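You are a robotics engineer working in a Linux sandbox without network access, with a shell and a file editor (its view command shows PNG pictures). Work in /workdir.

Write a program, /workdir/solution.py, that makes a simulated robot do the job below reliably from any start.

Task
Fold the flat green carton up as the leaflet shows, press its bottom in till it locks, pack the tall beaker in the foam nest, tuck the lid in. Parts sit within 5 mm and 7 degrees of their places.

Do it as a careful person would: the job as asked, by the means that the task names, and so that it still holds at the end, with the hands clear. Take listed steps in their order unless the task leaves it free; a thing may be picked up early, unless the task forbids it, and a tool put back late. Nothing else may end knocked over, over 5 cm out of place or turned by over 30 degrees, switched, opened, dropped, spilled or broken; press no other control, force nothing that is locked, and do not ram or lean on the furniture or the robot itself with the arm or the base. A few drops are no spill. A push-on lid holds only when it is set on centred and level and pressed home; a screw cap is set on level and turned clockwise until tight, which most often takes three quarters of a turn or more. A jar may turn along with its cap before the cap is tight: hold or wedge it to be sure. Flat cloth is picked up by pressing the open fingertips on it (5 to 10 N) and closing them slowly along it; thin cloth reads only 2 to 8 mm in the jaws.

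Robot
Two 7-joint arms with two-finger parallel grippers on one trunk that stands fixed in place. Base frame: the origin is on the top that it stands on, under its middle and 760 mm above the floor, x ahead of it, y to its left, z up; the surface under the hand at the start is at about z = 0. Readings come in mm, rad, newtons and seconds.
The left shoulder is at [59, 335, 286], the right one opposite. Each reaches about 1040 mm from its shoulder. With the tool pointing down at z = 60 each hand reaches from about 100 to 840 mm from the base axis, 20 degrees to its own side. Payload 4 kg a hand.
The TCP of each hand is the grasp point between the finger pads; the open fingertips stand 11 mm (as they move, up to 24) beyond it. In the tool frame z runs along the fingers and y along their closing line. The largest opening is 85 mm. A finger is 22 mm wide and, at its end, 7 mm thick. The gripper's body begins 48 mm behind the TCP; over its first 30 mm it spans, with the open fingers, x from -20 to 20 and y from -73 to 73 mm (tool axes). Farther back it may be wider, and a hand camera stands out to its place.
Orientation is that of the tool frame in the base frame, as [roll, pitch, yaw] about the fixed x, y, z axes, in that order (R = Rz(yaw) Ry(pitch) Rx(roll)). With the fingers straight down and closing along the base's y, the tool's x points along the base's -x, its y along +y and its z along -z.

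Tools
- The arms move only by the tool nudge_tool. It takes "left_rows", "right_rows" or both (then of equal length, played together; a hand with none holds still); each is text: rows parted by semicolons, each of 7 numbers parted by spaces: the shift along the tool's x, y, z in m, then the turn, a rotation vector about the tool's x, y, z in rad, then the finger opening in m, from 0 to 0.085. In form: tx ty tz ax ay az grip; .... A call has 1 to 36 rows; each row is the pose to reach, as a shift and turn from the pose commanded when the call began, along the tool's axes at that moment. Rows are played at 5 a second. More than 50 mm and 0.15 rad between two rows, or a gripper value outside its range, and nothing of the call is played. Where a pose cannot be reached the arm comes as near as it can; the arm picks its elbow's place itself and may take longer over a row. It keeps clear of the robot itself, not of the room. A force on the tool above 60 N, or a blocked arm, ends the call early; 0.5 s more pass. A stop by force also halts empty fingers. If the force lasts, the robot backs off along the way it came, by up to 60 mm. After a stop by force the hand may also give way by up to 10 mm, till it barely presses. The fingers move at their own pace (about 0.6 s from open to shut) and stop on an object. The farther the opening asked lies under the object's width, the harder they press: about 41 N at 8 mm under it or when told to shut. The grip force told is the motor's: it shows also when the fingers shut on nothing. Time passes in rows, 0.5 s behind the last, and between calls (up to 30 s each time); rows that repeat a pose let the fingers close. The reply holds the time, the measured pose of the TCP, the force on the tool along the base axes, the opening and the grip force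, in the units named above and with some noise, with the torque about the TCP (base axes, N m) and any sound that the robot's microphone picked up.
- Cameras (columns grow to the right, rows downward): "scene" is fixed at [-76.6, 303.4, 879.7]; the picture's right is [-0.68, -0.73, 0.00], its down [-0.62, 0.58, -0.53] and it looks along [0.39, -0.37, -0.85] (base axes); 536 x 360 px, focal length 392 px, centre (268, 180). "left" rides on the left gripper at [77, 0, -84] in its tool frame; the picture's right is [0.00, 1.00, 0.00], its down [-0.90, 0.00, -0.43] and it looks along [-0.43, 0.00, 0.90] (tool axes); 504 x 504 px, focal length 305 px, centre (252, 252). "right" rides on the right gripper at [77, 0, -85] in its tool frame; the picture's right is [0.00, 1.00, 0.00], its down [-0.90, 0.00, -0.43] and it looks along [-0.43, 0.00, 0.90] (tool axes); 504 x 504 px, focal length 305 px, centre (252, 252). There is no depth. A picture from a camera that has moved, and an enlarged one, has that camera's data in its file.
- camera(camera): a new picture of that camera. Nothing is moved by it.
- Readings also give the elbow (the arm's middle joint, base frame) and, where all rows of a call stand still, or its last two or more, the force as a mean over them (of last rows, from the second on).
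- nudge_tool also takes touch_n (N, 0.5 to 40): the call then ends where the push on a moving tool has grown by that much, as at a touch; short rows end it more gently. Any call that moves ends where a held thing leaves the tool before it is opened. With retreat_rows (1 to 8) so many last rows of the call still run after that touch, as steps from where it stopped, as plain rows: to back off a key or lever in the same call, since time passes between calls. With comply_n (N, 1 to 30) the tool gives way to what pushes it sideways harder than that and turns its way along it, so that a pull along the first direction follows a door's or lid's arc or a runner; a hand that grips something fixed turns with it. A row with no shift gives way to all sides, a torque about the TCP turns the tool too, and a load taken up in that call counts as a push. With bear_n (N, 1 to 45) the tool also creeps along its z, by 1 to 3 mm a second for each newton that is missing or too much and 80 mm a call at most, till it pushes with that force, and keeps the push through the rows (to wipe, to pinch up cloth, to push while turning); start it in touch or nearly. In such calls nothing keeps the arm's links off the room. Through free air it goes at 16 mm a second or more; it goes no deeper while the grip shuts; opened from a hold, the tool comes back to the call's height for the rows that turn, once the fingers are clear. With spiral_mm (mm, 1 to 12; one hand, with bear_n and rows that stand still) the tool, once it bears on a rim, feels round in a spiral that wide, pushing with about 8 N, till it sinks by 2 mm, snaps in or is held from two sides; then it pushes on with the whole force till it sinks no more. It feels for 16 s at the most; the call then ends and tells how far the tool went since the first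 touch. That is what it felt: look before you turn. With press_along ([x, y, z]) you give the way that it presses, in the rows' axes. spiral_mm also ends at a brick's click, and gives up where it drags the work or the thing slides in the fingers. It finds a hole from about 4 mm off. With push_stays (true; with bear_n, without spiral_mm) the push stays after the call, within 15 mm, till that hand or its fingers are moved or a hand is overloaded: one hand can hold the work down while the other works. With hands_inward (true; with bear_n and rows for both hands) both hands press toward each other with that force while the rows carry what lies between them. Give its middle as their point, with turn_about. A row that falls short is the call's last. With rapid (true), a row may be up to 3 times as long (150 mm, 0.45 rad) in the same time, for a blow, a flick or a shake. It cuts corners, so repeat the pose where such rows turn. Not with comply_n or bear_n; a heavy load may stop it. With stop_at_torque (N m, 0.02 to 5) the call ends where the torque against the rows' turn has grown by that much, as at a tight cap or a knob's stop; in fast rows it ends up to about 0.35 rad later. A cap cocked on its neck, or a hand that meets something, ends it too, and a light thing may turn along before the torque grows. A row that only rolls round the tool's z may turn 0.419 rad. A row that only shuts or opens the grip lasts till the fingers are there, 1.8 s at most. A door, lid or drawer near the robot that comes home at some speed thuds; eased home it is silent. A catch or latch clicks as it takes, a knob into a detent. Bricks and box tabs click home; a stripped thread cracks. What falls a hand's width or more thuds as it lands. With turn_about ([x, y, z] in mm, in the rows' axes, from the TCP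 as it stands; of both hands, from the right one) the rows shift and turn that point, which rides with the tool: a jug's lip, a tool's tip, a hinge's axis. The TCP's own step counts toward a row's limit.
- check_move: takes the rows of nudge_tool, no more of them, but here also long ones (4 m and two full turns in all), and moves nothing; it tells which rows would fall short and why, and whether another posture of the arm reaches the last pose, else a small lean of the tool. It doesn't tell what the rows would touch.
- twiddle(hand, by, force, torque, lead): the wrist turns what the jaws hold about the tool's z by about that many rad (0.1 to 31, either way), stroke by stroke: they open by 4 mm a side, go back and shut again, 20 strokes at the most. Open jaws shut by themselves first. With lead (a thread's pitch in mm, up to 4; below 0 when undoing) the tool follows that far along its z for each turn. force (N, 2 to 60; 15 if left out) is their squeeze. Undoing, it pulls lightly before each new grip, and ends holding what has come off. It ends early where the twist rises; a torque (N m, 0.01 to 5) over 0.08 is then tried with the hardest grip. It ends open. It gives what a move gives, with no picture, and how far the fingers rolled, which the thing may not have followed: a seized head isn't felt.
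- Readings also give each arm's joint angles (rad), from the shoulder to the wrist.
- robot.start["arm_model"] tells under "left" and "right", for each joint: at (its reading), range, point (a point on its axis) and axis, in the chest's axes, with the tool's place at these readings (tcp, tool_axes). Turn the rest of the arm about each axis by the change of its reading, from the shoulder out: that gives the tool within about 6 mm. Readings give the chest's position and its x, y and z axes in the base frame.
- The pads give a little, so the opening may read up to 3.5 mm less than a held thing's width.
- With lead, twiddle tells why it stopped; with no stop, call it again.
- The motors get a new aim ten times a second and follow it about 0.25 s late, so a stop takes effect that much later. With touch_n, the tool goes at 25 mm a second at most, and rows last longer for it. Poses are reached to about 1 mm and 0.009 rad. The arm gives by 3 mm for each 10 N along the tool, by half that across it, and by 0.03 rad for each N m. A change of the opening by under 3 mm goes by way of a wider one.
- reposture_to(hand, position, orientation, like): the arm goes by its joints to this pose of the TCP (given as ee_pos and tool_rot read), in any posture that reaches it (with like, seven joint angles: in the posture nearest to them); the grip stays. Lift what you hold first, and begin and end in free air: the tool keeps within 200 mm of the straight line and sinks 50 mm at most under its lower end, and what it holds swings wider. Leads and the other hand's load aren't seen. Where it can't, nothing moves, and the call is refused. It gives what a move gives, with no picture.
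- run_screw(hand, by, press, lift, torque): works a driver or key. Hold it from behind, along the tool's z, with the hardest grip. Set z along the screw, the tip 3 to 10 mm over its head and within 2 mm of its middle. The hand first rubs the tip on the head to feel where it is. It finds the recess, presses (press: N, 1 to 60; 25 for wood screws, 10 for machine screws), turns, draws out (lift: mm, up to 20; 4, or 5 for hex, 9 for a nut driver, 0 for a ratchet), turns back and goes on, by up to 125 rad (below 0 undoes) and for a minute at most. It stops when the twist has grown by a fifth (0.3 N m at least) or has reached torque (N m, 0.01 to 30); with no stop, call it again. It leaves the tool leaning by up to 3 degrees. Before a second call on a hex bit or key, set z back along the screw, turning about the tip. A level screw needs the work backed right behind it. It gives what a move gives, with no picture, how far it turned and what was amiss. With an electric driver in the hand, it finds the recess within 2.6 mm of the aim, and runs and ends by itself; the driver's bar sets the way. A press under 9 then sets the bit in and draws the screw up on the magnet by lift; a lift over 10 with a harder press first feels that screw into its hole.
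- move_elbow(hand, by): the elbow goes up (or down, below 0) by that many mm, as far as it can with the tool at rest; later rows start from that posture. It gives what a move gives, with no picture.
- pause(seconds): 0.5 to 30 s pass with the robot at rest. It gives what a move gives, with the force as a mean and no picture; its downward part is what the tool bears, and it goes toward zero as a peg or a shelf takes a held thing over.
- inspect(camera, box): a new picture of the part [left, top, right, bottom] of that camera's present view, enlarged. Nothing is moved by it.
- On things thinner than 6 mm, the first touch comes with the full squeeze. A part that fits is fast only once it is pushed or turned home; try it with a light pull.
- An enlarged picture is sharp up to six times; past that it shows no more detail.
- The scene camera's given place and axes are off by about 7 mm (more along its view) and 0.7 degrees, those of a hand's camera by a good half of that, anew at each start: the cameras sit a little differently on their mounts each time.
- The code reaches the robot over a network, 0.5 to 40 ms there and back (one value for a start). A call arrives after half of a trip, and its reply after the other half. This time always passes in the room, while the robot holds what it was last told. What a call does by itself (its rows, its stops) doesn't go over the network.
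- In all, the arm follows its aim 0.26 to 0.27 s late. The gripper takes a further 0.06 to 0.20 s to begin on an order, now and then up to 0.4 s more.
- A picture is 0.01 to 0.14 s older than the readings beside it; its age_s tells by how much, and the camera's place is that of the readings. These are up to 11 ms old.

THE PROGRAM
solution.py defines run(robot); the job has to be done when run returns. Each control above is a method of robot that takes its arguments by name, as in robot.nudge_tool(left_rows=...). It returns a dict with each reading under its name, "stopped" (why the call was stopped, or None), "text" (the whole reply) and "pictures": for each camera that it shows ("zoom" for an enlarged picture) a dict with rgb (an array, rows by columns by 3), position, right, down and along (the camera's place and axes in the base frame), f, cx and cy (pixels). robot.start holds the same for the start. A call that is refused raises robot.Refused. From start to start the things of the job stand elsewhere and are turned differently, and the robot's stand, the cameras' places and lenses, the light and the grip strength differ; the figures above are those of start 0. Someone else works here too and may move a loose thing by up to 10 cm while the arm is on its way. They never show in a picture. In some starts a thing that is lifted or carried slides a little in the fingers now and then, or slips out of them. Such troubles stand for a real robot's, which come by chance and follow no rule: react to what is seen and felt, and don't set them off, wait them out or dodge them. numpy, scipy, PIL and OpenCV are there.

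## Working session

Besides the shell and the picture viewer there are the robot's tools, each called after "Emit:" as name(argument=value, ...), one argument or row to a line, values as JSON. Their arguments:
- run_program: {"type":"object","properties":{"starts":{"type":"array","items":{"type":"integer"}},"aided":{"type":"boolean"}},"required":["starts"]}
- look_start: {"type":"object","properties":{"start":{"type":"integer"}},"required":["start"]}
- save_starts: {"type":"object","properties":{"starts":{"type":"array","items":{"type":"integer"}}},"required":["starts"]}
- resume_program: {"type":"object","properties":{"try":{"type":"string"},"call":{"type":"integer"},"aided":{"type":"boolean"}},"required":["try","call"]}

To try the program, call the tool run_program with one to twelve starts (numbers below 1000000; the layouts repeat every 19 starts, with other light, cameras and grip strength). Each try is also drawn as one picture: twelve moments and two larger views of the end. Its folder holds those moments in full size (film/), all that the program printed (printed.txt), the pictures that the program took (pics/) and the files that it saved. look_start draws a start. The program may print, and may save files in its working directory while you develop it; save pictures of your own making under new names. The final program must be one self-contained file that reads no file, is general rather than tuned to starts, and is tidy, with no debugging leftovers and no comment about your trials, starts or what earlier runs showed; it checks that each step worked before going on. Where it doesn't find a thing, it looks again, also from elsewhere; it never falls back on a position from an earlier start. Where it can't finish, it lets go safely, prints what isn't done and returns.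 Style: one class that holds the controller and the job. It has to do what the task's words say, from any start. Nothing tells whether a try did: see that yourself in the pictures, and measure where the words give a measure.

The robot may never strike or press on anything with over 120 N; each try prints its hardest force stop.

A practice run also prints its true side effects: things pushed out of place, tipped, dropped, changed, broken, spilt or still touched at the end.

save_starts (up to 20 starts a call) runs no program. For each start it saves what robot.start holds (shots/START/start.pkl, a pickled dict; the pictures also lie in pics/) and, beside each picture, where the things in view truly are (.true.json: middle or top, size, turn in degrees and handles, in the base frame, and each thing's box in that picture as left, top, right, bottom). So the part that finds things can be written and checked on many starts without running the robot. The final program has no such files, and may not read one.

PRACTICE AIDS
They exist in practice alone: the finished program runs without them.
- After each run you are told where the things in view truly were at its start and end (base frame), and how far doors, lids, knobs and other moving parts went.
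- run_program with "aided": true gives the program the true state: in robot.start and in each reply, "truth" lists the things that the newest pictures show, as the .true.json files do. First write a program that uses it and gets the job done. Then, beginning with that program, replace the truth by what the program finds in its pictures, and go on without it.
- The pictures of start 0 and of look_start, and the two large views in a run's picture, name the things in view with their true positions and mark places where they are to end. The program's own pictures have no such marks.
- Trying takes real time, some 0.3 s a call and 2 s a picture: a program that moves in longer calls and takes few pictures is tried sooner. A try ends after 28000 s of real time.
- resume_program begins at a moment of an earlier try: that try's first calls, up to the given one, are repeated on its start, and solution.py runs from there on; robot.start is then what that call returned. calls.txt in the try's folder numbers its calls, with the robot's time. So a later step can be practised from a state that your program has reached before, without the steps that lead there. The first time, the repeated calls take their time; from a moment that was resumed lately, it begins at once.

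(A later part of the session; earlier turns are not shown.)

Emit:
run_program(
  starts=[7023,7024,7025,7026,7027,7028,7029],
)

```text
start 7023: the program ran to its end; ended at 432 s after 241 calls; force stops 0; side effects: none; picture: runs/073_start7023/film.png
truly, at the start (base frame, mm): green beaker carton middle [367.0, 103.0, 0.0], turned 138.0 degrees; foam nest middle [214.0, -166.0, 32.0], turned 139.0 degrees; tall beaker middle [393.0, -141.0, 54.0], turned -90.0 degrees; tuck flap middle [622.0, -121.0, 270.0], turned to 78.0 degrees (shut 90.0, open 0.0); front wall middle [618.0, -121.0, 178.0], turned to 90.0 degrees (shut 0.0, open 90.0); first dust flap middle [664.0, -156.0, 242.0], turned to 80.0 degrees (shut 90.0, open 0.0); side wall middle [667.0, -176.0, 179.0], turned to 90.0 degrees (shut 0.0, open 90.0); tuck flap middle [612.0, -115.0, 111.0], turned to 58.0 degrees (shut 90.0, open 0.0); lid middle [672.0, -122.0, 259.0], turned to 67.0 degrees (shut 90.0, open -15.0); boxed beaker leaflet middle [585.0, -353.0, 124.0], turned -90.0 degrees; notched bottom flap middle [648.0, -121.0, 123.0], turned to 89.8 degrees (shut 90.0, open 0.0); tuck flap middle [607.0, 113.0, 235.0], turned to 63.0 degrees (shut 90.0, open 0.0); lid middle [666.0, -115.0, 120.0], turned to 90.1 degrees (shut 90.0, open -15.0); front wall middle [616.0, -115.0, 58.0], turned to 90.0 degrees (shut 0.0, open 90.0); other side wall middle [669.0, -67.0, 179.0], turned to 90.0 degrees (shut 0.0, open 90.0); side wall middle [666.0, -59.0, 179.0], turned to 89.9 degrees (shut 0.0, open 90.0)
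truly, at the end (base frame, mm): green beaker carton middle [384.0, 114.0, 60.0], turned 178.0 degrees; green beaker carton lid middle [386.0, 163.0, 120.0], turned to 90.1 degrees (shut 90.0, open 0.0); green beaker carton first dust flap middle [351.0, 168.0, 119.0], turned to 90.0 degrees (shut 90.0, open 0.0); green beaker carton tuck flap middle [388.0, 212.0, 110.0], turned to 89.4 degrees (shut 90.0, open 0.0); tuck flap middle [607.0, 113.0, 235.0], turned to 63.0 degrees (shut 90.0, open 0.0); green beaker carton front wall middle [386.0, 213.0, 58.0], turned to 89.3 degrees (shut 90.0, open 4.0); green beaker carton side wall middle [330.0, 166.0, 59.0], turned to 89.3 degrees (shut 90.0, open 4.0); green beaker carton other side wall middle [439.0, 161.0, 59.0], turned to 89.3 degrees (shut 90.0, open 4.0); front wall middle [611.0, 113.0, 178.0], turned to 89.9 degrees (shut 0.0, open 90.0); lid middle [660.0, 113.0, 242.0], turned to 87.2 degrees (shut 90.0, open -15.0); tuck flap middle [620.0, 235.0, 133.0], turned to 86.0 degrees (shut 90.0, open 0.0); other side wall middle [661.0, 167.0, 180.0], turned to 89.9 degrees (shut 0.0, open 90.0); tuck flap middle [620.0, -4.0, 267.0], turned to 87.0 degrees (shut 90.0, open 0.0); tuck flap middle [613.0, 117.0, 111.0], turned to 58.0 degrees (shut 90.0, open 0.0); green beaker carton notched bottom flap middle [385.0, 184.0, 3.0], turned to 89.8 degrees (shut 90.0, open 0.0); second hooked bottom flap middle [323.0, 353.0, 38.0], turned to 3.6 degrees (shut 90.0, open 0.0)
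truly, parts that move: tuck flap turns from 90 (shut) to 0 (open) degrees: 78 at the start, 78 to 78 on the way, 78 at the end; front wall turns from 0 (shut) to 90 (open) degrees: 90 at the start, 90 to 90 on the way, 90 at the end; first dust flap turns from 90 (shut) to 0 (open) degrees: 80 at the start, 80 to 88.5 on the way, 80 at the end; side wall turns from 0 (shut) to 90 (open) degrees: 90 at the start, 90 to 90 on the way, 90 at the end; tuck flap turns from 90 (shut) to 0 (open) degrees: 58 at the start, 58 to 58 on the way, 58 at the end; lid turns from 90 (shut) to -15 (open) degrees: 67 at the start, 67 to 67 on the way, 67 at the end; notched bottom flap turns from 90 (shut) to 0 (open) degrees: 89.8 at the start, 89.8 to 89.8 on the way, 89.8 at the end; tuck flap turns from 90 (shut) to 0 (open) degrees: 63 at the start, 63 to 63 on the way, 63 at the end
close lid: the tuck did not go in

start 7024: the program ran to its end; ended at 396 s after 223 calls; force stops 0; side effects: none; picture: runs/073_start7024/film.png
truly, at the start (base frame, mm): green beaker carton middle [325.0, 227.0, 1.0], turned -68.0 degrees; foam nest middle [207.0, 3.0, 32.0], turned -108.0 degrees; tall beaker middle [366.0, 45.0, 54.0], turned 104.0 degrees; tuck flap middle [607.0, 313.0, 235.0], turned to 63.0 degrees (shut 90.0, open 0.0); front wall middle [611.0, 313.0, 178.0], turned to 89.9 degrees (shut 0.0, open 90.0); second dust flap middle [658.0, 347.0, 239.0], turned to 88.5 degrees (shut 90.0, open 0.0); tuck flap middle [620.0, 435.0, 133.0], turned to 86.0 degrees (shut 90.0, open 0.0); lid middle [660.0, 313.0, 242.0], turned to 87.2 degrees (shut 90.0, open -15.0); other side wall middle [662.0, 367.0, 180.0], turned to 89.9 degrees (shut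 0.0, open 90.0); first dust flap middle [657.0, 278.0, 239.0], turned to 88.5 degrees (shut 90.0, open 0.0); tuck flap middle [613.0, 317.0, 111.0], turned to 58.0 degrees (shut 90.0, open 0.0); tuck flap middle [619.0, 551.0, 141.0], turned to 87.0 degrees (shut 90.0, open 0.0); lid middle [670.0, 433.0, 131.0], turned to 76.5 degrees (shut 90.0, open -15.0); beaker board middle [305.0, 4.0, 4.0], turned -87.0 degrees; first dust flap middle [665.0, 399.0, 121.0], turned to 84.5 degrees (shut 90.0, open 0.0); notched bottom flap middle [641.0, 313.0, 122.0], turned to 89.9 degrees (shut 90.0, open 0.0)
truly, at the end (base frame, mm): green beaker carton middle [387.0, 167.0, 60.0], turned 179.0 degrees; green beaker carton lid middle [388.0, 217.0, 120.0], turned to 90.1 degrees (shut 90.0, open 0.0); green beaker carton first dust flap middle [353.0, 221.0, 119.0], turned to 90.0 degrees (shut 90.0, open 0.0); green beaker carton tuck flap middle [388.0, 265.0, 110.0], turned to 89.4 degrees (shut 90.0, open 0.0); tuck flap middle [607.0, 313.0, 235.0], turned to 63.0 degrees (shut 90.0, open 0.0); tuck flap middle [620.0, 196.0, 267.0], turned to 87.0 degrees (shut 90.0, open 0.0); green beaker carton front wall middle [387.0, 266.0, 58.0], turned to 89.3 degrees (shut 90.0, open 4.0); front wall middle [611.0, 313.0, 178.0], turned to 89.9 degrees (shut 0.0, open 90.0); green beaker carton side wall middle [332.0, 218.0, 59.0], turned to 89.3 degrees (shut 90.0, open 4.0); green beaker carton other side wall middle [442.0, 216.0, 59.0], turned to 89.3 degrees (shut 90.0, open 4.0); front wall middle [616.0, 196.0, 178.0], turned to 89.9 degrees (shut 0.0, open 90.0); first dust flap middle [657.0, 278.0, 239.0], turned to 88.5 degrees (shut 90.0, open 0.0); second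 dust flap middle [663.0, 231.0, 242.0], turned to 80.0 degrees (shut 90.0, open 0.0); lid middle [660.0, 313.0, 242.0], turned to 87.2 degrees (shut 90.0, open -15.0); lid middle [669.0, 196.0, 258.0], turned to 68.5 degrees (shut 90.0, open -15.0); tuck flap middle [622.0, 79.0, 270.0], turned to 78.0 degrees (shut 90.0, open 0.0)
truly, parts that move: tuck flap turns from 90 (shut) to 0 (open) degrees: 63 at the start, 63 to 63 on the way, 63 at the end; front wall turns from 0 (shut) to 90 (open) degrees: 89.9 at the start, 89.9 to 90 on the way, 89.9 at the end; second dust flap turns from 90 (shut) to 0 (open) degrees: 88.5 at the start, 80 to 88.5 on the way, 80 at the end; tuck flap turns from 90 (shut) to 0 (open) degrees: 86 at the start, 86 to 86 on the way, 86 at the end; lid turns from 90 (shut) to -15 (open) degrees: 87.2 at the start, 87.2 to 87.2 on the way, 87.2 at the end; other side wall turns from 0 (shut) to 90 (open) degrees: 89.9 at the start, 89.9 to 89.9 on the way, 89.9 at the end; first dust flap turns from 90 (shut) to 0 (open) degrees: 88.5 at the start, 88.5 to 88.5 on the way, 88.5 at the end; tuck flap turns from 90 (shut) to 0 (open) degrees: 58 at the start, 58 to 58 on the way, 58 at the end

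start 7025: the program ran to its end; ended at 416 s after 224 calls; force stops 0; side effects: none; picture: runs/073_start7025/film.png
truly, at the start (base frame, mm): green beaker carton middle [250.0, 344.0, 0.0], turned 36.0 degrees; foam nest middle [159.0, 147.0, 32.0], turned 5.0 degrees; tall beaker middle [351.0, 91.0, 54.0], turned -157.0 degrees; tuck flap middle [557.0, 413.0, 235.0], turned to 63.0 degrees (shut 90.0, open 0.0); front wall middle [561.0, 413.0, 178.0], turned to 89.9 degrees (shut 0.0, open 90.0); tuck flap middle [570.0, 535.0, 133.0], turned to 86.0 degrees (shut 90.0, open 0.0); other side wall middle [612.0, 467.0, 180.0], turned to 89.9 degrees (shut 0.0, open 90.0); lid middle [611.0, 413.0, 242.0], turned to 87.2 degrees (shut 90.0, open -15.0); tuck flap middle [563.0, 417.0, 111.0], turned to 58.0 degrees (shut 90.0, open 0.0); notched bottom flap middle [591.0, 413.0, 122.0], turned to 89.9 degrees (shut 90.0, open 0.0); tuck flap middle [569.0, 651.0, 141.0], turned to 87.0 degrees (shut 90.0, open 0.0); tuck flap middle [572.0, 179.0, 270.0], turned to 78.0 degrees (shut 90.0, open 0.0); first dust flap middle [615.0, 499.0, 121.0], turned to 84.5 degrees (shut 90.0, open 0.0); lid middle [620.0, 533.0, 131.0], turned to 76.5 degrees (shut 90.0, open -15.0); second dust flap middle [614.0, 451.0, 119.0], turned to 89.9 degrees (shut 90.0, open 0.0); front wall middle [569.0, 535.0, 58.0], turned to 90.0 degrees (shut 0.0, open 90.0)
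truly, at the end (base frame, mm): green beaker carton middle [339.0, 223.0, 60.0], turned 178.0 degrees; green beaker carton lid middle [340.0, 272.0, 120.0], turned to 90.1 degrees (shut 90.0, open 0.0); green beaker carton first dust flap middle [305.0, 276.0, 119.0], turned to 90.0 degrees (shut 90.0, open 0.0); green beaker carton tuck flap middle [341.0, 321.0, 110.0], turned to 89.4 degrees (shut 90.0, open 0.0); tuck flap middle [570.0, 296.0, 267.0], turned to 87.0 degrees (shut 90.0, open 0.0); tuck flap middle [557.0, 413.0, 235.0], turned to 63.0 degrees (shut 90.0, open 0.0); green beaker carton front wall middle [340.0, 322.0, 58.0], turned to 89.3 degrees (shut 90.0, open 4.0); front wall middle [566.0, 296.0, 178.0], turned to 89.9 degrees (shut 0.0, open 90.0); tuck flap middle [572.0, 179.0, 270.0], turned to 78.0 degrees (shut 90.0, open 0.0); green beaker carton other side wall middle [394.0, 271.0, 59.0], turned to 89.3 degrees (shut 90.0, open 4.0); green beaker carton side wall middle [285.0, 274.0, 59.0], turned to 89.3 degrees (shut 90.0, open 4.0); front wall middle [561.0, 413.0, 178.0], turned to 89.9 degrees (shut 0.0, open 90.0); second dust flap middle [613.0, 331.0, 242.0], turned to 80.0 degrees (shut 90.0, open 0.0); lid middle [619.0, 296.0, 258.0], turned to 68.5 degrees (shut 90.0, open -15.0); first dust flap middle [613.0, 261.0, 242.0], turned to 80.0 degrees (shut 90.0, open 0.0); lid middle [611.0, 413.0, 242.0], turned to 87.2 degrees (shut 90.0, open -15.0)
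truly, parts that move: tuck flap turns from 90 (shut) to 0 (open) degrees: 63 at the start, 63 to 63 on the way, 63 at the end; front wall turns from 0 (shut) to 90 (open) degrees: 89.9 at the start, 89.9 to 89.9 on the way, 89.9 at the end; tuck flap turns from 90 (shut) to 0 (open) degrees: 86 at the start, 86 to 86 on the way, 86 at the end; other side wall turns from 0 (shut) to 90 (open) degrees: 89.9 at the start, 89.9 to 90 on the way, 89.9 at the end; lid turns from 90 (shut) to -15 (open) degrees: 87.2 at the start, 87.2 to 87.2 on the way, 87.2 at the end; tuck flap turns from 90 (shut) to 0 (open) degrees: 58 at the start, 58 to 58 on the way, 58 at the end; notched bottom flap turns from 90 (shut) to 0 (open) degrees: 89.9 at the start, 89.8 to 89.9 on the way, 89.9 at the end; tuck flap turns from 90 (shut) to 0 (open) degrees: 87 at the start, 87 to 87 on the way, 87 at the end

start 7026: the program ran to its end; ended at 412 s after 239 calls; force stops 0; side effects: none; picture: runs/073_start7026/film.png
truly, at the start (base frame, mm): green beaker carton middle [378.0, 250.0, 0.0], turned 179.0 degrees; foam nest middle [275.0, -30.0, 32.0], turned -90.0 degrees; tall beaker middle [372.0, 25.0, 54.0], turned 92.0 degrees; tuck flap middle [618.0, 501.0, 141.0], turned to 87.0 degrees (shut 90.0, open 0.0); front wall middle [618.0, 29.0, 178.0], turned to 90.0 degrees (shut 0.0, open 90.0); tuck flap middle [607.0, 263.0, 235.0], turned to 63.0 degrees (shut 90.0, open 0.0); tuck flap middle [620.0, 385.0, 133.0], turned to 86.0 degrees (shut 90.0, open 0.0); second dust flap middle [658.0, 297.0, 239.0], turned to 88.5 degrees (shut 90.0, open 0.0); first dust flap middle [665.0, -6.0, 242.0], turned to 80.0 degrees (shut 90.0, open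 0.0); beaker board middle [325.0, -30.0, 4.0], turned -90.0 degrees; gift carton blank middle [400.0, 525.0, 38.0], turned -90.0 degrees; tuck flap middle [612.0, 35.0, 111.0], turned to 58.0 degrees (shut 90.0, open 0.0); front wall middle [611.0, 263.0, 178.0], turned to 89.9 degrees (shut 0.0, open 90.0); gift carton blank middle [387.0, 523.0, 33.0], turned -93.0 degrees; other side wall middle [662.0, 317.0, 180.0], turned to 89.9 degrees (shut 0.0, open 90.0); side wall middle [667.0, -26.0, 179.0], turned to 90.0 degrees (shut 0.0, open 90.0)
truly, at the end (base frame, mm): green beaker carton middle [384.0, 147.0, 60.0], turned 177.0 degrees; green beaker carton lid middle [386.0, 197.0, 120.0], turned to 90.1 degrees (shut 90.0, open 0.0); green beaker carton first dust flap middle [351.0, 202.0, 119.0], turned to 90.0 degrees (shut 90.0, open 0.0); green beaker carton tuck flap middle [388.0, 246.0, 110.0], turned to 89.4 degrees (shut 90.0, open 0.0); tuck flap middle [607.0, 263.0, 235.0], turned to 63.0 degrees (shut 90.0, open 0.0); tuck flap middle [620.0, 146.0, 267.0], turned to 87.0 degrees (shut 90.0, open 0.0); green beaker carton front wall middle [387.0, 246.0, 58.0], turned to 89.3 degrees (shut 90.0, open 4.0); front wall middle [611.0, 263.0, 178.0], turned to 89.9 degrees (shut 0.0, open 90.0); green beaker carton side wall middle [331.0, 199.0, 59.0], turned to 89.3 degrees (shut 90.0, open 4.0); lid middle [660.0, 263.0, 242.0], turned to 87.2 degrees (shut 90.0, open -15.0); front wall middle [616.0, 146.0, 178.0], turned to 89.9 degrees (shut 0.0, open 90.0); side wall middle [660.0, 208.0, 179.0], turned to 89.9 degrees (shut 0.0, open 90.0); tuck flap middle [613.0, 267.0, 111.0], turned to 58.0 degrees (shut 90.0, open 0.0); tuck flap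 middle [622.0, 29.0, 270.0], turned to 78.0 degrees (shut 90.0, open 0.0); tuck flap middle [612.0, 152.0, 111.0], turned to 58.0 degrees (shut 90.0, open 0.0); green beaker carton notched bottom flap middle [385.0, 217.0, 3.0], turned to 89.8 degrees (shut 90.0, open 0.0)
truly, parts that move: tuck flap turns from 90 (shut) to 0 (open) degrees: 87 at the start, 87 to 87 on the way, 87 at the end; front wall turns from 0 (shut) to 90 (open) degrees: 90 at the start, 90 to 90 on the way, 90 at the end; tuck flap turns from 90 (shut) to 0 (open) degrees: 63 at the start, 63 to 63 on the way, 63 at the end; tuck flap turns from 90 (shut) to 0 (open) degrees: 86 at the start, 86 to 86 on the way, 86 at the end; second dust flap turns from 90 (shut) to 0 (open) degrees: 88.5 at the start, 80 to 88.5 on the way, 80 at the end; first dust flap turns from 90 (shut) to 0 (open) degrees: 80 at the start, 80 to 80 on the way, 80 at the end; tuck flap turns from 90 (shut) to 0 (open) degrees: 58 at the start, 58 to 58 on the way, 58 at the end; front wall turns from 0 (shut) to 90 (open) degrees: 89.9 at the start, 89.9 to 89.9 on the way, 89.9 at the end
close lid: the tuck did not go in

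start 7027: the program ran to its end; ended at 410 s after 228 calls; force stops 0; side effects: none; picture: runs/073_start7027/film.png
truly, at the start (base frame, mm): green beaker carton middle [205.0, 151.0, 0.0], turned -2.0 degrees; foam nest middle [202.0, -112.0, 32.0], turned 101.0 degrees; tall beaker middle [303.0, -68.0, 54.0], turned -70.0 degrees; first dust flap middle [614.0, -106.0, 242.0], turned to 80.0 degrees (shut 90.0, open 0.0); tuck flap middle [572.0, -71.0, 270.0], turned to 78.0 degrees (shut 90.0, open 0.0); front wall middle [568.0, -71.0, 178.0], turned to 90.0 degrees (shut 0.0, open 90.0); side wall middle [617.0, -126.0, 179.0], turned to 90.0 degrees (shut 0.0, open 90.0); lid middle [622.0, -72.0, 259.0], turned to 67.0 degrees (shut 90.0, open -15.0); second dust flap middle [616.0, -37.0, 242.0], turned to 80.0 degrees (shut 90.0, open 0.0); tuck flap middle [562.0, -65.0, 111.0], turned to 58.0 degrees (shut 90.0, open 0.0); notched bottom flap middle [598.0, -71.0, 123.0], turned to 89.8 degrees (shut 90.0, open 0.0); tuck flap middle [570.0, 285.0, 133.0], turned to 86.0 degrees (shut 90.0, open 0.0); lid middle [616.0, -65.0, 120.0], turned to 90.1 degrees (shut 90.0, open -15.0); tuck flap middle [557.0, 163.0, 235.0], turned to 63.0 degrees (shut 90.0, open 0.0); gift carton middle [618.0, -72.0, 180.0], turned -91.0 degrees; other side wall middle [619.0, -17.0, 179.0], turned to 90.0 degrees (shut 0.0, open 90.0)
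truly, at the end (base frame, mm): green beaker carton lid middle [383.0, 204.0, 120.0], turned to 90.1 degrees (shut 90.0, open 0.0); tuck flap middle [557.0, 163.0, 235.0], turned to 63.0 degrees (shut 90.0, open 0.0); green beaker carton first dust flap middle [349.0, 209.0, 119.0], turned to 90.0 degrees (shut 90.0, open 0.0); green beaker carton tuck flap middle [385.0, 253.0, 110.0], turned to 89.4 degrees (shut 90.0, open 0.0); front wall middle [561.0, 163.0, 178.0], turned to 89.9 degrees (shut 0.0, open 90.0); lid middle [610.0, 163.0, 242.0], turned to 87.2 degrees (shut 90.0, open -15.0); green beaker carton front wall middle [383.0, 254.0, 58.0], turned to 89.3 degrees (shut 90.0, open 4.0); tuck flap middle [570.0, 285.0, 133.0], turned to 86.0 degrees (shut 90.0, open 0.0); other side wall middle [611.0, 217.0, 180.0], turned to 89.9 degrees (shut 0.0, open 90.0); green beaker carton side wall middle [328.0, 206.0, 59.0], turned to 89.3 degrees (shut 90.0, open 4.0); green beaker carton other side wall middle [437.0, 203.0, 59.0], turned to 89.3 degrees (shut 90.0, open 4.0); tuck flap middle [570.0, 46.0, 267.0], turned to 87.0 degrees (shut 90.0, open 0.0); tuck flap middle [563.0, 167.0, 111.0], turned to 58.0 degrees (shut 90.0, open 0.0); second dust flap middle [613.0, 81.0, 242.0], turned to 80.0 degrees (shut 90.0, open 0.0); notched bottom flap middle [591.0, 163.0, 122.0], turned to 89.9 degrees (shut 90.0, open 0.0); tuck flap middle [568.0, 401.0, 141.0], turned to 87.0 degrees (shut 90.0, open 0.0)
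truly, parts that move: first dust flap turns from 90 (shut) to 0 (open) degrees: 80 at the start, 80 to 88.5 on the way, 80 at the end; tuck flap turns from 90 (shut) to 0 (open) degrees: 78 at the start, 78 to 78 on the way, 78 at the end; front wall turns from 0 (shut) to 90 (open) degrees: 90 at the start, 89.9 to 90 on the way, 89.9 at the end; side wall turns from 0 (shut) to 90 (open) degrees: 90 at the start, 90 to 90 on the way, 90 at the end; lid turns from 90 (shut) to -15 (open) degrees: 67 at the start, 67 to 67 on the way, 67 at the end; second dust flap turns from 90 (shut) to 0 (open) degrees: 80 at the start, 80 to 84.5 on the way, 80 at the end; tuck flap turns from 90 (shut) to 0 (open) degrees: 58 at the start, 58 to 58 on the way, 58 at the end; notched bottom flap turns from 90 (shut) to 0 (open) degrees: 89.8 at the start, 89.8 to 89.9 on the way, 89.9 at the end

start 7028: the program ran to its end; ended at 427 s after 233 calls; force stops 0; side effects: none; picture: runs/073_start7028/film.png
truly, at the start (base frame, mm): green beaker carton middle [349.0, 408.0, 0.0], turned -175.0 degrees; foam nest middle [220.0, 149.0, 32.0], turned 174.0 degrees; tall beaker middle [319.0, 87.0, 54.0], turned 69.0 degrees; tuck flap middle [569.0, 651.0, 141.0], turned to 87.0 degrees (shut 90.0, open 0.0); tuck flap middle [570.0, 535.0, 133.0], turned to 86.0 degrees (shut 90.0, open 0.0); first dust flap middle [611.0, 615.0, 121.0], turned to 82.0 degrees (shut 90.0, open 0.0); lid middle [618.0, 649.0, 135.0], turned to 72.0 degrees (shut 90.0, open -15.0); second dust flap middle [616.0, 568.0, 121.0], turned to 84.5 degrees (shut 90.0, open 0.0); lid middle [620.0, 533.0, 131.0], turned to 76.5 degrees (shut 90.0, open -15.0); other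 side wall middle [612.0, 467.0, 180.0], turned to 89.9 degrees (shut 0.0, open 90.0); second dust flap middle [614.0, 684.0, 121.0], turned to 82.0 degrees (shut 90.0, open 0.0); tuck flap middle [557.0, 413.0, 235.0], turned to 63.0 degrees (shut 90.0, open 0.0); front wall middle [566.0, 651.0, 58.0], turned to 90.0 degrees (shut 0.0, open 90.0); lid middle [459.0, 676.0, 32.0], turned to 6.8 degrees (shut 90.0, open -15.0); lid middle [431.0, 653.0, 25.0], turned to 5.1 degrees (shut 90.0, open -15.0); lid middle [446.0, 668.0, 27.0], turned to 5.6 degrees (shut 90.0, open -15.0)
truly, at the end (base frame, mm): green beaker carton middle [340.0, 231.0, 60.0], turned 178.0 degrees; green beaker carton lid middle [342.0, 280.0, 120.0], turned to 90.1 degrees (shut 90.0, open 0.0); green beaker carton first dust flap middle [307.0, 285.0, 119.0], turned to 90.0 degrees (shut 90.0, open 0.0); green beaker carton tuck flap middle [344.0, 329.0, 110.0], turned to 89.4 degrees (shut 90.0, open 0.0); tuck flap middle [570.0, 296.0, 267.0], turned to 87.0 degrees (shut 90.0, open 0.0); tuck flap middle [557.0, 413.0, 235.0], turned to 63.0 degrees (shut 90.0, open 0.0); green beaker carton front wall middle [342.0, 330.0, 58.0], turned to 89.3 degrees (shut 90.0, open 4.0); front wall middle [566.0, 296.0, 178.0], turned to 89.9 degrees (shut 0.0, open 90.0); green beaker carton side wall middle [287.0, 282.0, 59.0], turned to 89.3 degrees (shut 90.0, open 4.0); green beaker carton other side wall middle [396.0, 278.0, 59.0], turned to 89.3 degrees (shut 90.0, open 4.0); tuck flap middle [572.0, 179.0, 270.0], turned to 78.0 degrees (shut 90.0, open 0.0); front wall middle [561.0, 413.0, 178.0], turned to 89.9 degrees (shut 0.0, open 90.0); second dust flap middle [613.0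, 331.0, 242.0], turned to 80.0 degrees (shut 90.0, open 0.0); lid middle [619.0, 296.0, 258.0], turned to 68.5 degrees (shut 90.0, open -15.0); first dust flap middle [613.0, 261.0, 242.0], turned to 80.0 degrees (shut 90.0, open 0.0); lid middle [611.0, 413.0, 242.0], turned to 87.2 degrees (shut 90.0, open -15.0)
truly, parts that move: tuck flap turns from 90 (shut) to 0 (open) degrees: 87 at the start, 87 to 87 on the way, 87 at the end; tuck flap turns from 90 (shut) to 0 (open) degrees: 86 at the start, 86 to 86 on the way, 86 at the end; first dust flap turns from 90 (shut) to 0 (open) degrees: 82 at the start, 80 to 82 on the way, 80 at the end; lid turns from 90 (shut) to -15 (open) degrees: 72 at the start, 72 to 72 on the way, 72 at the end; second dust flap turns from 90 (shut) to 0 (open) degrees: 84.5 at the start, 84.5 to 84.5 on the way, 84.5 at the end; lid turns from 90 (shut) to -15 (open) degrees: 76.5 at the start, 76.5 to 76.5 on the way, 76.5 at the end; other side wall turns from 0 (shut) to 90 (open) degrees: 89.9 at the start, 89.9 to 90 on the way, 89.9 at the end; second dust flap turns from 90 (shut) to 0 (open) degrees: 82 at the start, 82 to 82 on the way, 82 at the end

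start 7029: the program ran to its end; ended at 467 s after 254 calls; force stops 0; side effects: none; picture: runs/073_start7029/film.png
truly, at the start (base frame, mm): green beaker carton middle [424.0, 188.0, 0.0], turned 6.0 degrees; foam nest middle [211.0, -56.0, 32.0], turned 115.0 degrees; tall beaker middle [467.0, -102.0, 46.0], turned -108.0 degrees; tuck flap middle [607.0, 213.0, 235.0], turned to 63.0 degrees (shut 90.0, open 0.0); front wall middle [611.0, 213.0, 178.0], turned to 89.9 degrees (shut 0.0, open 90.0); tuck flap middle [622.0, -21.0, 270.0], turned to 78.0 degrees (shut 90.0, open 0.0); tuck flap middle [620.0, 335.0, 133.0], turned to 86.0 degrees (shut 90.0, open 0.0); other side wall middle [662.0, 267.0, 180.0], turned to 89.9 degrees (shut 0.0, open 90.0); tuck flap middle [613.0, 217.0, 111.0], turned to 58.0 degrees (shut 90.0, open 0.0); lid middle [660.0, 213.0, 242.0], turned to 87.2 degrees (shut 90.0, open -15.0); front wall middle [618.0, -21.0, 178.0], turned to 90.0 degrees (shut 0.0, open 90.0); first dust flap middle [664.0, -56.0, 242.0], turned to 80.0 degrees (shut 90.0, open 0.0); notched bottom flap middle [641.0, 213.0, 122.0], turned to 89.9 degrees (shut 90.0, open 0.0); green beaker carton second dust flap middle [413.0, 266.0, 6.0], turned to 0.0 degrees (shut 90.0, open 0.0); first dust flap middle [665.0, 299.0, 121.0], turned to 84.5 degrees (shut 90.0, open 0.0); lid middle [672.0, -22.0, 259.0], turned to 67.0 degrees (shut 90.0, open -15.0)
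truly, at the end (base frame, mm): green beaker carton middle [385.0, 152.0, 60.0], turned 178.0 degrees; green beaker carton lid middle [387.0, 201.0, 120.0], turned to 90.1 degrees (shut 90.0, open 0.0); green beaker carton first dust flap middle [352.0, 206.0, 119.0], turned to 90.0 degrees (shut 90.0, open 0.0); green beaker carton tuck flap middle [389.0, 250.0, 110.0], turned to 89.4 degrees (shut 90.0, open 0.0); green beaker carton front wall middle [388.0, 251.0, 58.0], turned to 89.3 degrees (shut 90.0, open 4.0); front wall middle [611.0, 213.0, 178.0], turned to 89.9 degrees (shut 0.0, open 90.0); green beaker carton side wall middle [332.0, 204.0, 59.0], turned to 89.3 degrees (shut 90.0, open 4.0); front wall middle [616.0, 96.0, 178.0], turned to 89.9 degrees (shut 0.0, open 90.0); tuck flap middle [613.0, 217.0, 111.0], turned to 58.0 degrees (shut 90.0, open 0.0); tuck flap middle [620.0, 335.0, 133.0], turned to 86.0 degrees (shut 90.0, open 0.0); lid middle [669.0, 96.0, 258.0], turned to 68.5 degrees (shut 90.0, open -15.0); notched bottom flap middle [641.0, 213.0, 122.0], turned to 89.9 degrees (shut 90.0, open 0.0); other side wall middle [666.0, 151.0, 179.0], turned to 89.9 degrees (shut 0.0, open 90.0); first dust flap middle [662.0, 61.0, 242.0], turned to 80.0 degrees (shut 90.0, open 0.0); tuck flap middle [612.0, 102.0, 111.0], turned to 58.0 degrees (shut 90.0, open 0.0); front wall middle [617.0, 217.0, 58.0], turned to 90.0 degrees (shut 0.0, open 90.0)
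truly, parts that move: tuck flap turns from 90 (shut) to 0 (open) degrees: 63 at the start, 63 to 63 on the way, 63 at the end; front wall turns from 0 (shut) to 90 (open) degrees: 89.9 at the start, 89.9 to 89.9 on the way, 89.9 at the end; tuck flap turns from 90 (shut) to 0 (open) degrees: 78 at the start, 78 to 78 on the way, 78 at the end; tuck flap turns from 90 (shut) to 0 (open) degrees: 86 at the start, 86 to 86 on the way, 86 at the end; other side wall turns from 0 (shut) to 90 (open) degrees: 89.9 at the start, 89.9 to 90 on the way, 89.9 at the end; tuck flap turns from 90 (shut) to 0 (open) degrees: 58 at the start, 58 to 58 on the way, 58 at the end; lid turns from 90 (shut) to -15 (open) degrees: 87.2 at the start, 87.2 to 87.2 on the way, 87.2 at the end; front wall turns from 0 (shut) to 90 (open) degrees: 90 at the start, 90 to 90 on the way, 90 at the end
```

```bash
cd /workdir; sed -n 800,1200p solution.py
```

```text
        flat = dict(tube=4, notched=0, hook1=0, hook2=0, tongue=0, dust1=0, dust2=0, lid=0, tuck=0)
        stances = [model(spin(Z * yaw) @ shift(65, -25, 8), flat) for yaw in range(0, 360, 15)]
        return self.seek('carton', views, stances, 4, 140, (5, 5, 0.2, 0.1, 0.1, 2.5))

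    def find_nest(self, views):
        """The nest should lie on its back. If it has fallen on a side, its z axis is turned to where the hole shows."""
        spread, yaws = (3, 3, 2, 2, 2, 3), [spin(Z * yaw) for yaw in range(0, 180, 15)]
        nest = self.seek('nest', views, [model(shift(30 * Z) @ yaw) for yaw in yaws], 54, 90, spread)
        if nest.support > 0.55:
            return nest
        stances = [model(shift(NEST[up] * Z) @ yaw @ spin(90 * axis)) for yaw in yaws for up, axis in ((0, Y), (1, X))]
        nest, vote = self.seek('nest', views, stances, 98, 60, spread), 0
        for view in views:
            facing = unit((view.pose - nest.pose)[:3, 3]) @ nest.pose[:3, 2]
            pixels = project(view, carried(nest.pose, np.array([24 * RING, 39 * RING]) + np.sign(facing) * NEST[2] * Z))
            if sample(view.clear, pixels).min() > 0.99 and sample(view.green, pixels).max() < 0.2:
                vote += facing * (np.mean(np.subtract(*sample(view.light, pixels)) < -0.08) - 0.35)
        nest.pose = nest.pose @ spin(X * 180 * (vote < 0))
        return nest

    def find_beaker(self, views):
        """The beaker may stand, lean or lie. Once its ends are told apart it is measured anew, resting on the table."""
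        tipped = [model(shift(height * Z) @ spin(Z * yaw) @ spin(Y * tilt))
                  for yaw in range(0, 360, 30) for tilt, height in ((45, 50), (90, 30))]
        tries = []
        for stances, height in (([model(shift(52 * Z))], 70), (tipped, 45)):
            beaker = self.mouth_first(self.seek('beaker', views, stances, height, 55, (3, 3, 2, 4, 4, 4)), views)
            axis = beaker.pose[:3, 2]
            for rise in (axis[2], np.round(axis[2])):
                along = unit(axis * [1, 1, 0]) * np.sqrt(1 - rise ** 2) + rise * Z
                pose = placed(beaker.pose[:3, 3], aimed(along, X + Y + Z))
                pose = shift(Z * (3 - carried(pose, SHAPES['beaker'])[:, 2].min())) @ pose
                tries.append(self.measure('beaker', model(pose), views, shift(pose[:3, 3]), (3, 3, 2, 3, 3, 3)))
        return max(tries, key=lambda thing: thing.score)

    @staticmethod
    def mouth_first(beaker, views):
        """Turns the beaker's z axis to its mouth: the other end shows an unglazed ring."""
        vote = 2 * beaker.pose[2, 2] ** 3
        for view in views:
            facing = unit((view.pose - beaker.pose)[:3, 3]) @ beaker.pose[:3, 2]
            rings = np.arange(18, 28)[:, None, None] * RING + np.sign(facing) * 46 * Z
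            pixels = project(view, carried(beaker.pose, rings))
            if sample(view.clear, pixels).min() > 0.99:
                vote += facing * np.clip(np.median(sample(view.green, pixels).min(0)) / 0.1 - 1, -1, 1)
        beaker.pose = beaker.pose @ spin(X * 180 * (vote < 0))
        return beaker

    def find_things(self, views):
        """Finds the carton and, with empty hands, what is not packed yet. Returns what of that is not on the table."""
        carton, missing = self.find_carton(views), []
        if carton.support < 0.55:
            raise RuntimeError('the carton is not seen on the table')
        self.carton = carton
        for kind, find, needed in (('nest', self.find_nest, 0.55), ('beaker', self.find_beaker, 0.45)):
            if kind not in self.packed and not any(self.holding.values()):
                thing = find(views)
                boxed = self.standing() and np.linalg.norm((thing.pose - self.box(0, 0, 0))[:2, 3]) < 60
                if thing.support < needed or boxed:
                    missing.append(kind)
                else:
                    setattr(self, kind, thing.pose)
        return missing

    def see(self, kind, guesses, views, frame, spread, needed, loose=None):
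        """The best measure of a thing from these guesses. If its support is poor, the thing is sought more widely."""
        def best(scale):
            things = [self.measure(kind, guess, views, frame, np.multiply(spread, scale), loose) for guess in guesses]
            return max(things, key=lambda thing: thing.score)

        found = best(1)
        if found.support < needed + 0.2:
            wide = best(3)
            if wide.support > max(needed, found.support) + 0.15:
                found = wide
        if found.support < needed:
            raise RuntimeError('the %s is not seen where it was' % kind)
        return found

    def see_carton(self, views, state, *guesses):
        """Measures the carton. Each guess is a set of folds that it may have by now."""
        pose = self.carton.pose
        if state in ('shared', 'held'):
            pad, middle = self.aim['right'], carried(pose, (45, 15, 0))
            middle -= pad[:3, 1] * ((middle - pad[:3, 3]) @ pad[:3, 1])
            pose = shift(middle) @ aimed(pad[:3, 1], pose[:3, 1]) @ shift(-45, -15, 0)
        pivot, spread, needed, loose = {
            'lying': (0 * Y, (4, 4, 0.2, 0.1, 0.1, 2), 0.65, dict(tube=1, notched=4, hook2=4, lid=4)),
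            'lifted': (-60 * Y, (2, 2, 2, 4, 2, 2), 0.55, dict(tube=3, notched=4, lid=6, dust1=6, dust2=6, tuck=6)),
            'shared': ((45, 15, 0), (3, 2, 1.5, 2, 0.7, 3), 0.5, dict(tube=2, notched=10, hook1=5, dust1=8)),
            'held': ((45, 15, 0), (2, 1.2, 0.3, 0.2, 0.3, 3), 0.4,
                     dict(tube=1.5, notched=10, hook1=5, hook2=5, tongue=5, dust1=8, dust2=5, lid=5)),
            'standing': ((0, -60, -49), (3, 0.3, 4, 0.3, 2, 0.3), 0.5,
                         dict(tube=0.5, dust1=8, dust2=8, lid=8, tuck=8))}[state]
        self.guesses = guesses or [{}]
        cartons = [model(pose, {**self.carton.angles, **guess}) for guess in self.guesses]
        self.carton = self.see('carton', cartons, views, pose @ shift(pivot), spread, needed, loose)
        self.guesses = [{}]

    def see_lock(self, view):
        """Seen from steeply above, a tongue that has not slipped under the notched flap leaves a gap at the notch."""
        strip = [[(across, -59, level) for across in range(-18, 19)] for level in range(-66, -36)]
        gap = np.median(sample(view.green, project(view, carried(self.carton.pose, strip))), 1).min()
        if self.carton.angles['tongue'] > 25:
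            self.carton.angles['tongue'] = 91 if gap > 0.25 else 60

    def see_nest(self, views, held=False):
        frame, spread, needed = ((self.aim['left'], (2, 1, 2, 1.5, 3, 1.5), 0.2) if held
                                 else (self.nest, (4, 4, 0.7, 0.7, 0.7, 3), 0.6))
        self.nest = self.see('nest', [model(self.nest)], views, frame, spread, needed).pose

    def see_beaker(self, views, state):
        """Measures the beaker. Its glazed wall mirrors what is near, so the mouth is taken wherever that shows."""
        middle = shift(self.beaker[:3, 3])
        kind, frame, spread, needed = {'aslant': ('beaker', middle, (4, 4, 1, 3, 3, 3), 0.3),
                                       'upright': ('mouth', middle, (5, 5, 4, 0.3, 0.3, 0.3), 0.55),
                                       'held': ('mouth', self.aim['left'], (2, 0.7, 4, 1, 3, 1), 0.45)}[state]
        self.beaker = self.see(kind, [model(self.beaker)], views, frame, spread, needed).pose

    def see_packed(self, kind, trusted=False):
        """Checks that the bluish foam, or the beaker's mouth, shows as deep in the box as it should."""
        view = self.inspect_box()
        pose = self.box(0, 0, -94 if kind == 'nest' else -59, aimed(Y, Z))
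        if kind == 'nest':
            strips = [[self.box(across, front, up)[:3, 3] for across in range(-44, 45)]
                      for front, up in ((-39, -71), (-49, -20))]
            foam, wall = np.median(sample(cv2.blur(view.blue, (3, 3)), project(view, np.array(strips))), 1)
            seen = foam - wall > 0.035
        else:
            mouth = self.measure('mouth', model(pose), [view], shift(pose[:3, 3]), (2, 2, 2, 0.3, 0.3, 0.3))
            seen = mouth.support > 0.3
        if not (seen or trusted):
            raise RuntimeError('the %s is not seen in the box' % kind)
        setattr(self, kind, pose)
        self.packed.append(kind)

    # ------------------------------------------------------------------ the flat carton

    def survey(self):
        """Looks over the table with both hands from four sides each, from other places each time."""
        loaded = any(self.holding.values())
        offset = np.array([(0, 0, 0), (-50, 70, 0), (40, -70, 0)])[(self.tries['survey'] - 1) % 3] + 40 * Z * loaded
        targets, views, loads = {'left': offset + (360, 270, 0), 'right': offset + (350, -80, 0)}, [], []
        outward = {'left': 1, 'right': -1}
        wound = {hand: -outward[hand] * np.sign(self.joints(hand)[6]) for hand in HANDS}
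        for yaw, ahead, aside, distance in ((115, 0, 0, 385), (70, 18, 0, 340), (25, 0, 0, 400), (-20, 0, 15, 350)):
            poses = {hand: shift(targets[hand]) @ spin([-aside * outward[hand], ahead, 0]) @ shift(Z * distance)
                     @ downward(heading(targets[hand] - self.shoulder(hand)) + yaw * wound[hand]) for hand in HANDS}
            if not views:
                for hand in HANDS:
                    self.travel(hand, poses[hand], None if self.holding[hand] else 85, height=360)
            self.play({hand: [pose] for hand, pose in poses.items()})
            for hand in HANDS:
                self.raise_elbow(hand)
            self.reading = self.robot.pause(seconds=0.5)
            views += [self.look(hand) for hand in HANDS]
            loads += [self.load(hand) for hand in HANDS]
        for hand, own in zip(HANDS, (views[::2], views[1::2])):
            if hand not in self.table_colour:
                self.balance(own)
            if self.misfit[hand] > 0.25 and not loaded:
                self.calibrate([self.develop(view) for view in own])
        if max(self.misfit.values()) > 0.35 and self.tries['survey'] < 3:
            raise RuntimeError('the pictures do not fit together')
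        missing = self.find_things([self.develop(view, load) for view, load in zip(views, loads)])
        self.free = self.free_table(views)
        if self.standing():
            self.travel('right', self.PARK['right'])
            if not loaded:
                self.inspect_box(*self.guesses)
        for kind in missing:
            if not self.standing():
                raise RuntimeError('the %s is not seen on the table' % kind)
            self.see_packed(kind, trusted=kind == self.released)
        self.surveyed = True

    @staticmethod
    def leg_grip(pose, side, tilt):
        """The hand on the edges of the notched flap's inner leg, its fingertips just over the table."""
        spot = carried(pose, (-40.2, -119.5 + 0.2 * max(0, tilt), 0))
        return (shift(spot[:2], 1.4 + 11 * sin(abs(tilt))) @ spin(Z * heading(pose[:3, 0])) @ spin(X * tilt)
                @ aimed(-Z, side * X) @ shift(-24 * Z))

    def plan_pick(self, ways):
        """The grip on the flat carton and which of these ways it should be slid before."""
        pose, options = self.carton.pose, []
        rim = carried(pose, [np.r_[a + (b - a) * part, 0] for a, b in zip(self.FOOTPRINT, np.roll(self.FOOTPRINT, 1, 0))
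                             for part in (0, 1 / 3, 2 / 3)])
        for way in ways:
            length = np.linalg.norm(way)
            swept = self.room(self.free, rim + np.linspace(0, 1, 9)[:, None, None] * way)
            crowding = np.maximum(0, np.minimum(swept[0], 12) - swept).max(0).sum()
            for side, tilt in itertools.product((1, -1), (0, -8, 8, -15, 15, -22, 22)):
                cost = 30 * (length > 0) + 0.3 * length + 5 * crowding + 0.1 * tilt ** 2 + 15 * (side < 0)
                options.append((cost, shift(way) @ self.leg_grip(pose, side, tilt), (way, side, tilt)))
        return self.choose('left', options, 48)[1]

    def slide_carton(self, way):
        """Slides the flat carton with two fingertips pressed on it."""
        pose, options = self.carton.pose, []
        for spot, yaw, lean in itertools.product(((-45, 0), (-100, 0), (-100, 70), (0, 0)), range(0, 360, 45),
                                                 (0, 12, 24)):
            middle = carried(pose, (*spot, 0)) * [1, 1, 0]
            tool = shift(middle) @ downward(yaw) @ spin(Y * lean) @ shift(-tip_reach(60) * Z)
            if self.in_reach('left', shift(way) @ tool):
                options.append((lean + 0.3 * np.hypot(spot[0] + 45, spot[1]), tool, None))
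        tool, _ = self.choose('left', options, 60, height=200)
        self.travel('left', shift(Z * 25) @ tool, 60, height=200)
        if not self.feel('left', shift(-2 * Z) @ tool, limit=4, speed=3):
            raise RuntimeError('the fingertips did not meet the carton')
        self.move('left', shift(way) @ self.aim['left'], speed=10, bear_n=5,
                  press_along=(-tool[2, :3]).tolist())
        self.settle()
        self.move('left', shift(Z * 120) @ self.aim['left'])
        self.carton.pose = shift(way) @ pose

    def inspect_flat(self):
        """Looks at the flat carton from above and measures where it lies."""
        middle = carried(self.carton.pose, (-45, 0, 0))
        options = [(abs(lean) + 0.1 * angle_between(downward(yaw)[:3, 0], self.aim['left'][:3, 0]),
                    self.viewpoint(middle, spin(Y * lean)[:3, :3] @ -Z, downward(yaw)[:3, 1], 380), None)
                   for yaw in range(0, 360, 45) for lean in (0, 15, 30)]
        self.travel('left', self.choose('left', options, 85, height=200)[0], 85, height=200)
        self.see_carton([self.look('left')], 'lying')

    def grasp(self, hand, kind):
        self.move(hand, *[self.WIDTHS[kind][0]] * 3)
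        self.holding[hand] = kind
        if not self.holds(hand):
            raise RuntimeError('the fingers did not get the %s' % kind)

    def holds(self, hand):
        """Whether the hand still has what it took. The carton's wall is too thin to be felt, so it is looked for."""
        if hand == 'right' and self.holding[hand] == 'carton':
            return (self.look(hand).evidence['carton'] > 0).mean() > 0.035
        _, least, most = self.WIDTHS[self.holding[hand]]
        return least < self.opening(hand) < most

    def pick_carton(self):
        self.travel('right', self.AIR @ shift(-30, 200, 110) @ spin(X * 45) @ aimed(-Y, Z), 70)
        ways = [np.array([x, y, 0.]) for x in range(-90, 240, 15) for y in range(-90, 91, 30)]
        for attempt in range(4):
            way, side, tilt = self.plan_pick(ways if attempt < 3 else [np.zeros(3)])
            if not way.any():
                break
            self.slide_carton(way)
            self.inspect_flat()
        self.travel('left', shift(Z * 70) @ self.leg_grip(self.carton.pose, side, tilt), 48, height=200)
        self.settle()
        self.see_carton([self.look('left')], 'lying')
        grip = self.leg_grip(self.carton.pose, side, tilt)
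        self.arrive('left', shift(Z * 14) @ grip, speed=20)
        if self.feel('left', shift(Z * 0.5) @ grip, limit=5):
            raise RuntimeError('the fingers met something over the table')
        self.grasp('left', 'carton')
        held = inverse(self.carton.pose) @ self.aim['left']
        self.move('left', shift(Z * 60) @ self.aim['left'], speed=15)
        self.move('left', self.lifted('left', grip, 415), speed=35)
        goal = self.AIR @ shift(-60 * Y) @ spin(9 * X) @ shift(60 * Y) @ held
        self.raise_elbow('left')
        self.travel('left', placed((390, 110, 420), self.AIR @ held), lead=0.4)
        self.move('left', goal, turn=5)
        self.carton.pose = self.AIR.copy()
        self.carton.angles.update(tube=10, notched=9)

    # ------------------------------------------------------------------ the tube and its bottom

    def entry(self, across, depth, level, pitch, opening):
        """The right hand with the tip of its lower pad so deep in the tube's open end."""
        return (self.carton.pose @ shift(across, 60 - depth, level) @ spin(X * pitch)
                @ aimed(-Y, Z) @ shift(0, opening / 2, -tip_reach(opening)), opening)

    def open_tube(self):
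        """The right hand pries the tube open with a finger, slides it into the corner, which squares it, and grips.

        The finger stays slanted until the tube is half open, so that its knuckle clears the rim."""
        self.travel('right', *self.entry(-30, -85, 90, 16, 70), height=480)
        self.settle()
        views = [self.look('right')]
        self.move('right', self.entry(-30, -70, 25, 16, 70), speed=25)
        self.settle()
        self.see_carton(views + [self.look('right')], 'lifted', *(dict(tube=angle) for angle in (10, 40, 70)))
        path = [self.entry(-30, depth, level, 35, 36) for depth, level in ((-35, 20), (-10, 3), (0, -5))]
        path += [self.entry(across, length * cos(pitch), -2.5 - length * sin(pitch), pitch, min(36, 6 + 1.1 * pitch))
                 for across, length, pitch in ((-30, 32, 35), (24, 32, 35), (24, 40, 27), (24, 48, 20), (24, 55, 12),
                                               (24, 60, 5), (30, 60, 0))]
        self.move('right', path[0], speed=20)
        self.arrive('right', path[1][0], speed=10)
        self.move('right', *path[2:], speed=5, turn=3.6)
        self.move('right', self.entry(38, 60, -2, 0, 5), speed=3)
        self.feel('right', self.entry(45.5, 60, -2, 0, 5), limit=3, speed=1.5)
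        self.move('right', 0, 0, 0)
        self.see_carton([self.look(hand) for hand in HANDS], 'shared', dict(tube=89, dust1=-15), dict(tube=20))
        if self.carton.angles['tube'] < 75:
            self.carton.angles.update(dust1=0)
            self.move('right', 6, 6, *path[::-1], speed=5, turn=3.6)
            raise RuntimeError('the tube did not open')
        self.holding.update(left=None, right='carton')
        self.move('left', 44, 44)
        self.move('left', shift(0, 55, 35) @ self.aim['left'], speed=20)
        self.carton.angles.update(notched=3)

    def poke(self, across, out, level):
        """The left hand's shut fingers pointing at the bottom, their tip so far out of it."""
        return self.carton.pose @ shift(across, -60 - out - 23.5, level) @ aimed(Y, X)

    def check_bottom(self, *guesses):
        """Measures the held carton from its bottom end and turns it back if it has moved in the grip."""
        views = [self.look('right')]
        for pose in (self.poke(0, 115, -70), self.poke(0, 85, 35) @ spin(Y * -38)):
            self.move('left', (pose, 0), speed=30)
            self.settle()
            views.append(self.look('left'))
        self.see_carton(views, 'held', *guesses)
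        self.see_lock(views[-1])
        self.move('left', self.poke(0, 115, 10), speed=30)
        if np.linalg.norm(turn_of(inverse(self.AIR) @ self.carton.pose)) > 5:
            self.move('right', self.AIR @ inverse(self.carton.pose) @ self.aim['right'], speed=10, turn=3)
            self.carton.pose = self.AIR.copy()

    def fold_notched(self):
        """Pushes the notched flap into the tube in line with the right hand's grip, then creases it from its middle."""
        arc = [self.poke(36 * np.clip((135 - angle) / 30, 0, 1), radius * cos(angle), 11 - radius * sin(angle))
               for angle in range(0, 136, 15) for radius in [38 if angle < 110 else 32]]
        self.move('left', self.poke(36, 115, 22), self.poke(36, 46, 22), speed=30)
        self.move('left', *arc[:6])
        self.move('left', *arc[6:8], speed=4)
        self.move('left', *arc[8:], arc[-1], arc[-1], speed=10)
        self.move('left', self.poke(0, 0, -40), self.poke(0, 80, -40), speed=20)

    def fold_hook(self, side):
        arc = [self.poke(side * (59 - 32 * sin(angle) - 14 * np.clip(angle / 60 - 1, 0, 1)), 32 * cos(angle), -76)
               for angle in range(0, 166, 15)]
        self.move('left', self.poke(side * 72, 78, -76), self.poke(side * 72, 32, -76), speed=25)
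        self.move('left', *arc, arc[-1], arc[-1], speed=8)
        self.reading = self.robot.pause(seconds=5)
        self.move('left', arc[-3], arc[-5], self.poke(side * 18, 78, -76), speed=20)

    def press_tongue(self, depth):
        """Folds the tongue over the hooked flaps and presses the bottom in until the tab slips under the notch.

        A rub to the side squares the tube, whose walls may pinch the notched flap.
        Tells whether the tongue got past the hooked flaps."""
        arc = [self.poke(12, 48 * cos(angle), 48 * sin(angle) - 108) for angle in range(0, 91, 10)]
        self.move('left', self.poke(12, 85, -118), self.poke(12, 48, -118), speed=25)
        if self.feel('left', *arc[:5], limit=8, speed=4):
            self.move('left', self.poke(12, 85, -118), speed=15)
            return False
        self.move('left', *arc[5:], speed=8)
        self.feel('left', self.poke(12, -depth, -60), limit=12, speed=3)
        self.move('left', *(shift(self.carton.pose[:3, 0] * aside) @ self.aim['left'] for aside in (4, 0)), speed=0.8)
        self.move('left', self.poke(12, 40, -60), speed=15)
        return True

    def square_tube(self):
        """Turns the carton back in the right hand's grip, so that the finger inside holds the tube square again."""
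        turned = turn_of(inverse(self.carton.pose) @ self.aim['right'] @ inverse(aimed(-Y, Z)))[2]
        self.move('left', self.poke(-76, 70, -20), self.poke(-76, -12, -20), speed=20)
        self.feel('left', self.poke(np.clip(turned, 1, 5) - 60, -12, -20), limit=7, speed=2)
        self.move('left', self.poke(-76, -12, -20), self.poke(-76, 70, -20), speed=20)

    def fold_bottom(self):
        """Folds the four flaps in the leaflet's order, each until it is seen to stay."""
        self.travel('left', self.poke(0, 130, 0), 0)
        self.check_bottom()
        presses, passed = [24, 24, 22, 20, 18], True
        for _ in range(10):
            folds = self.carton.angles
            if folds['tongue'] > 80:
                return
            slack = [side for side, name in ((1, 'hook1'), (-1, 'hook2')) if folds[name] < (74 if passed else 180)]
            if folds['notched'] < 65:
                self.fold_notched()
                self.check_bottom(*(dict(notched=angle) for angle in (40, 96, 165)))
            elif slack and folds['tongue'] < 25:
                for side in slack:
                    self.fold_hook(side)
                passed = True
                self.check_bottom(*(dict(notched=notched, hook1=one, hook2=other) for notched, one, other
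                                    in ((95, 90, 90), (120, 90, 150), (95, 40, 90), (95, 90, 40))))
            elif presses:
                if passed and folds['tongue'] > 25:
                    self.square_tube()
                    self.check_bottom()
                passed = self.press_tongue(presses.pop())
                self.check_bottom(dict(notched=100, hook1=84, hook2=84, tongue=60 if passed else 10),
                                  dict(notched=91, hook1=91, hook2=91, tongue=91))
        if self.carton.angles['tongue'] <= 80:
            raise RuntimeError('the bottom did not lock')

    def box_spots(self, spots):
        """Looks at the table once more and gives each spot a cost as a place for the box."""
        self.travel('left', self.viewpoint(np.array([385, 185, 0]), (0, -0.35, -1), downward(90)[:3, 1], 440), 85)
        self.settle()
        free = np.minimum(self.free, self.free_table([self.look('left')], glare=0.85))
        footprint = np.array([(x, y, 0) for x in np.linspace(-56, 56, 15) for y in np.linspace(-51, 51, 15)])
        room = self.room(free, spots[:, None] + footprint).min(1)
        costs = 0.05 * abs(spots - [385, 210, 0]).sum(1) - np.minimum(room, 40) - 4 * np.minimum(room, 10)
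        for thing in (self.nest, self.beaker):
            costs += 0.5 * np.maximum(0, 180 - np.linalg.norm((spots - thing[:3, 3])[:, :2], axis=1))
        return costs
```

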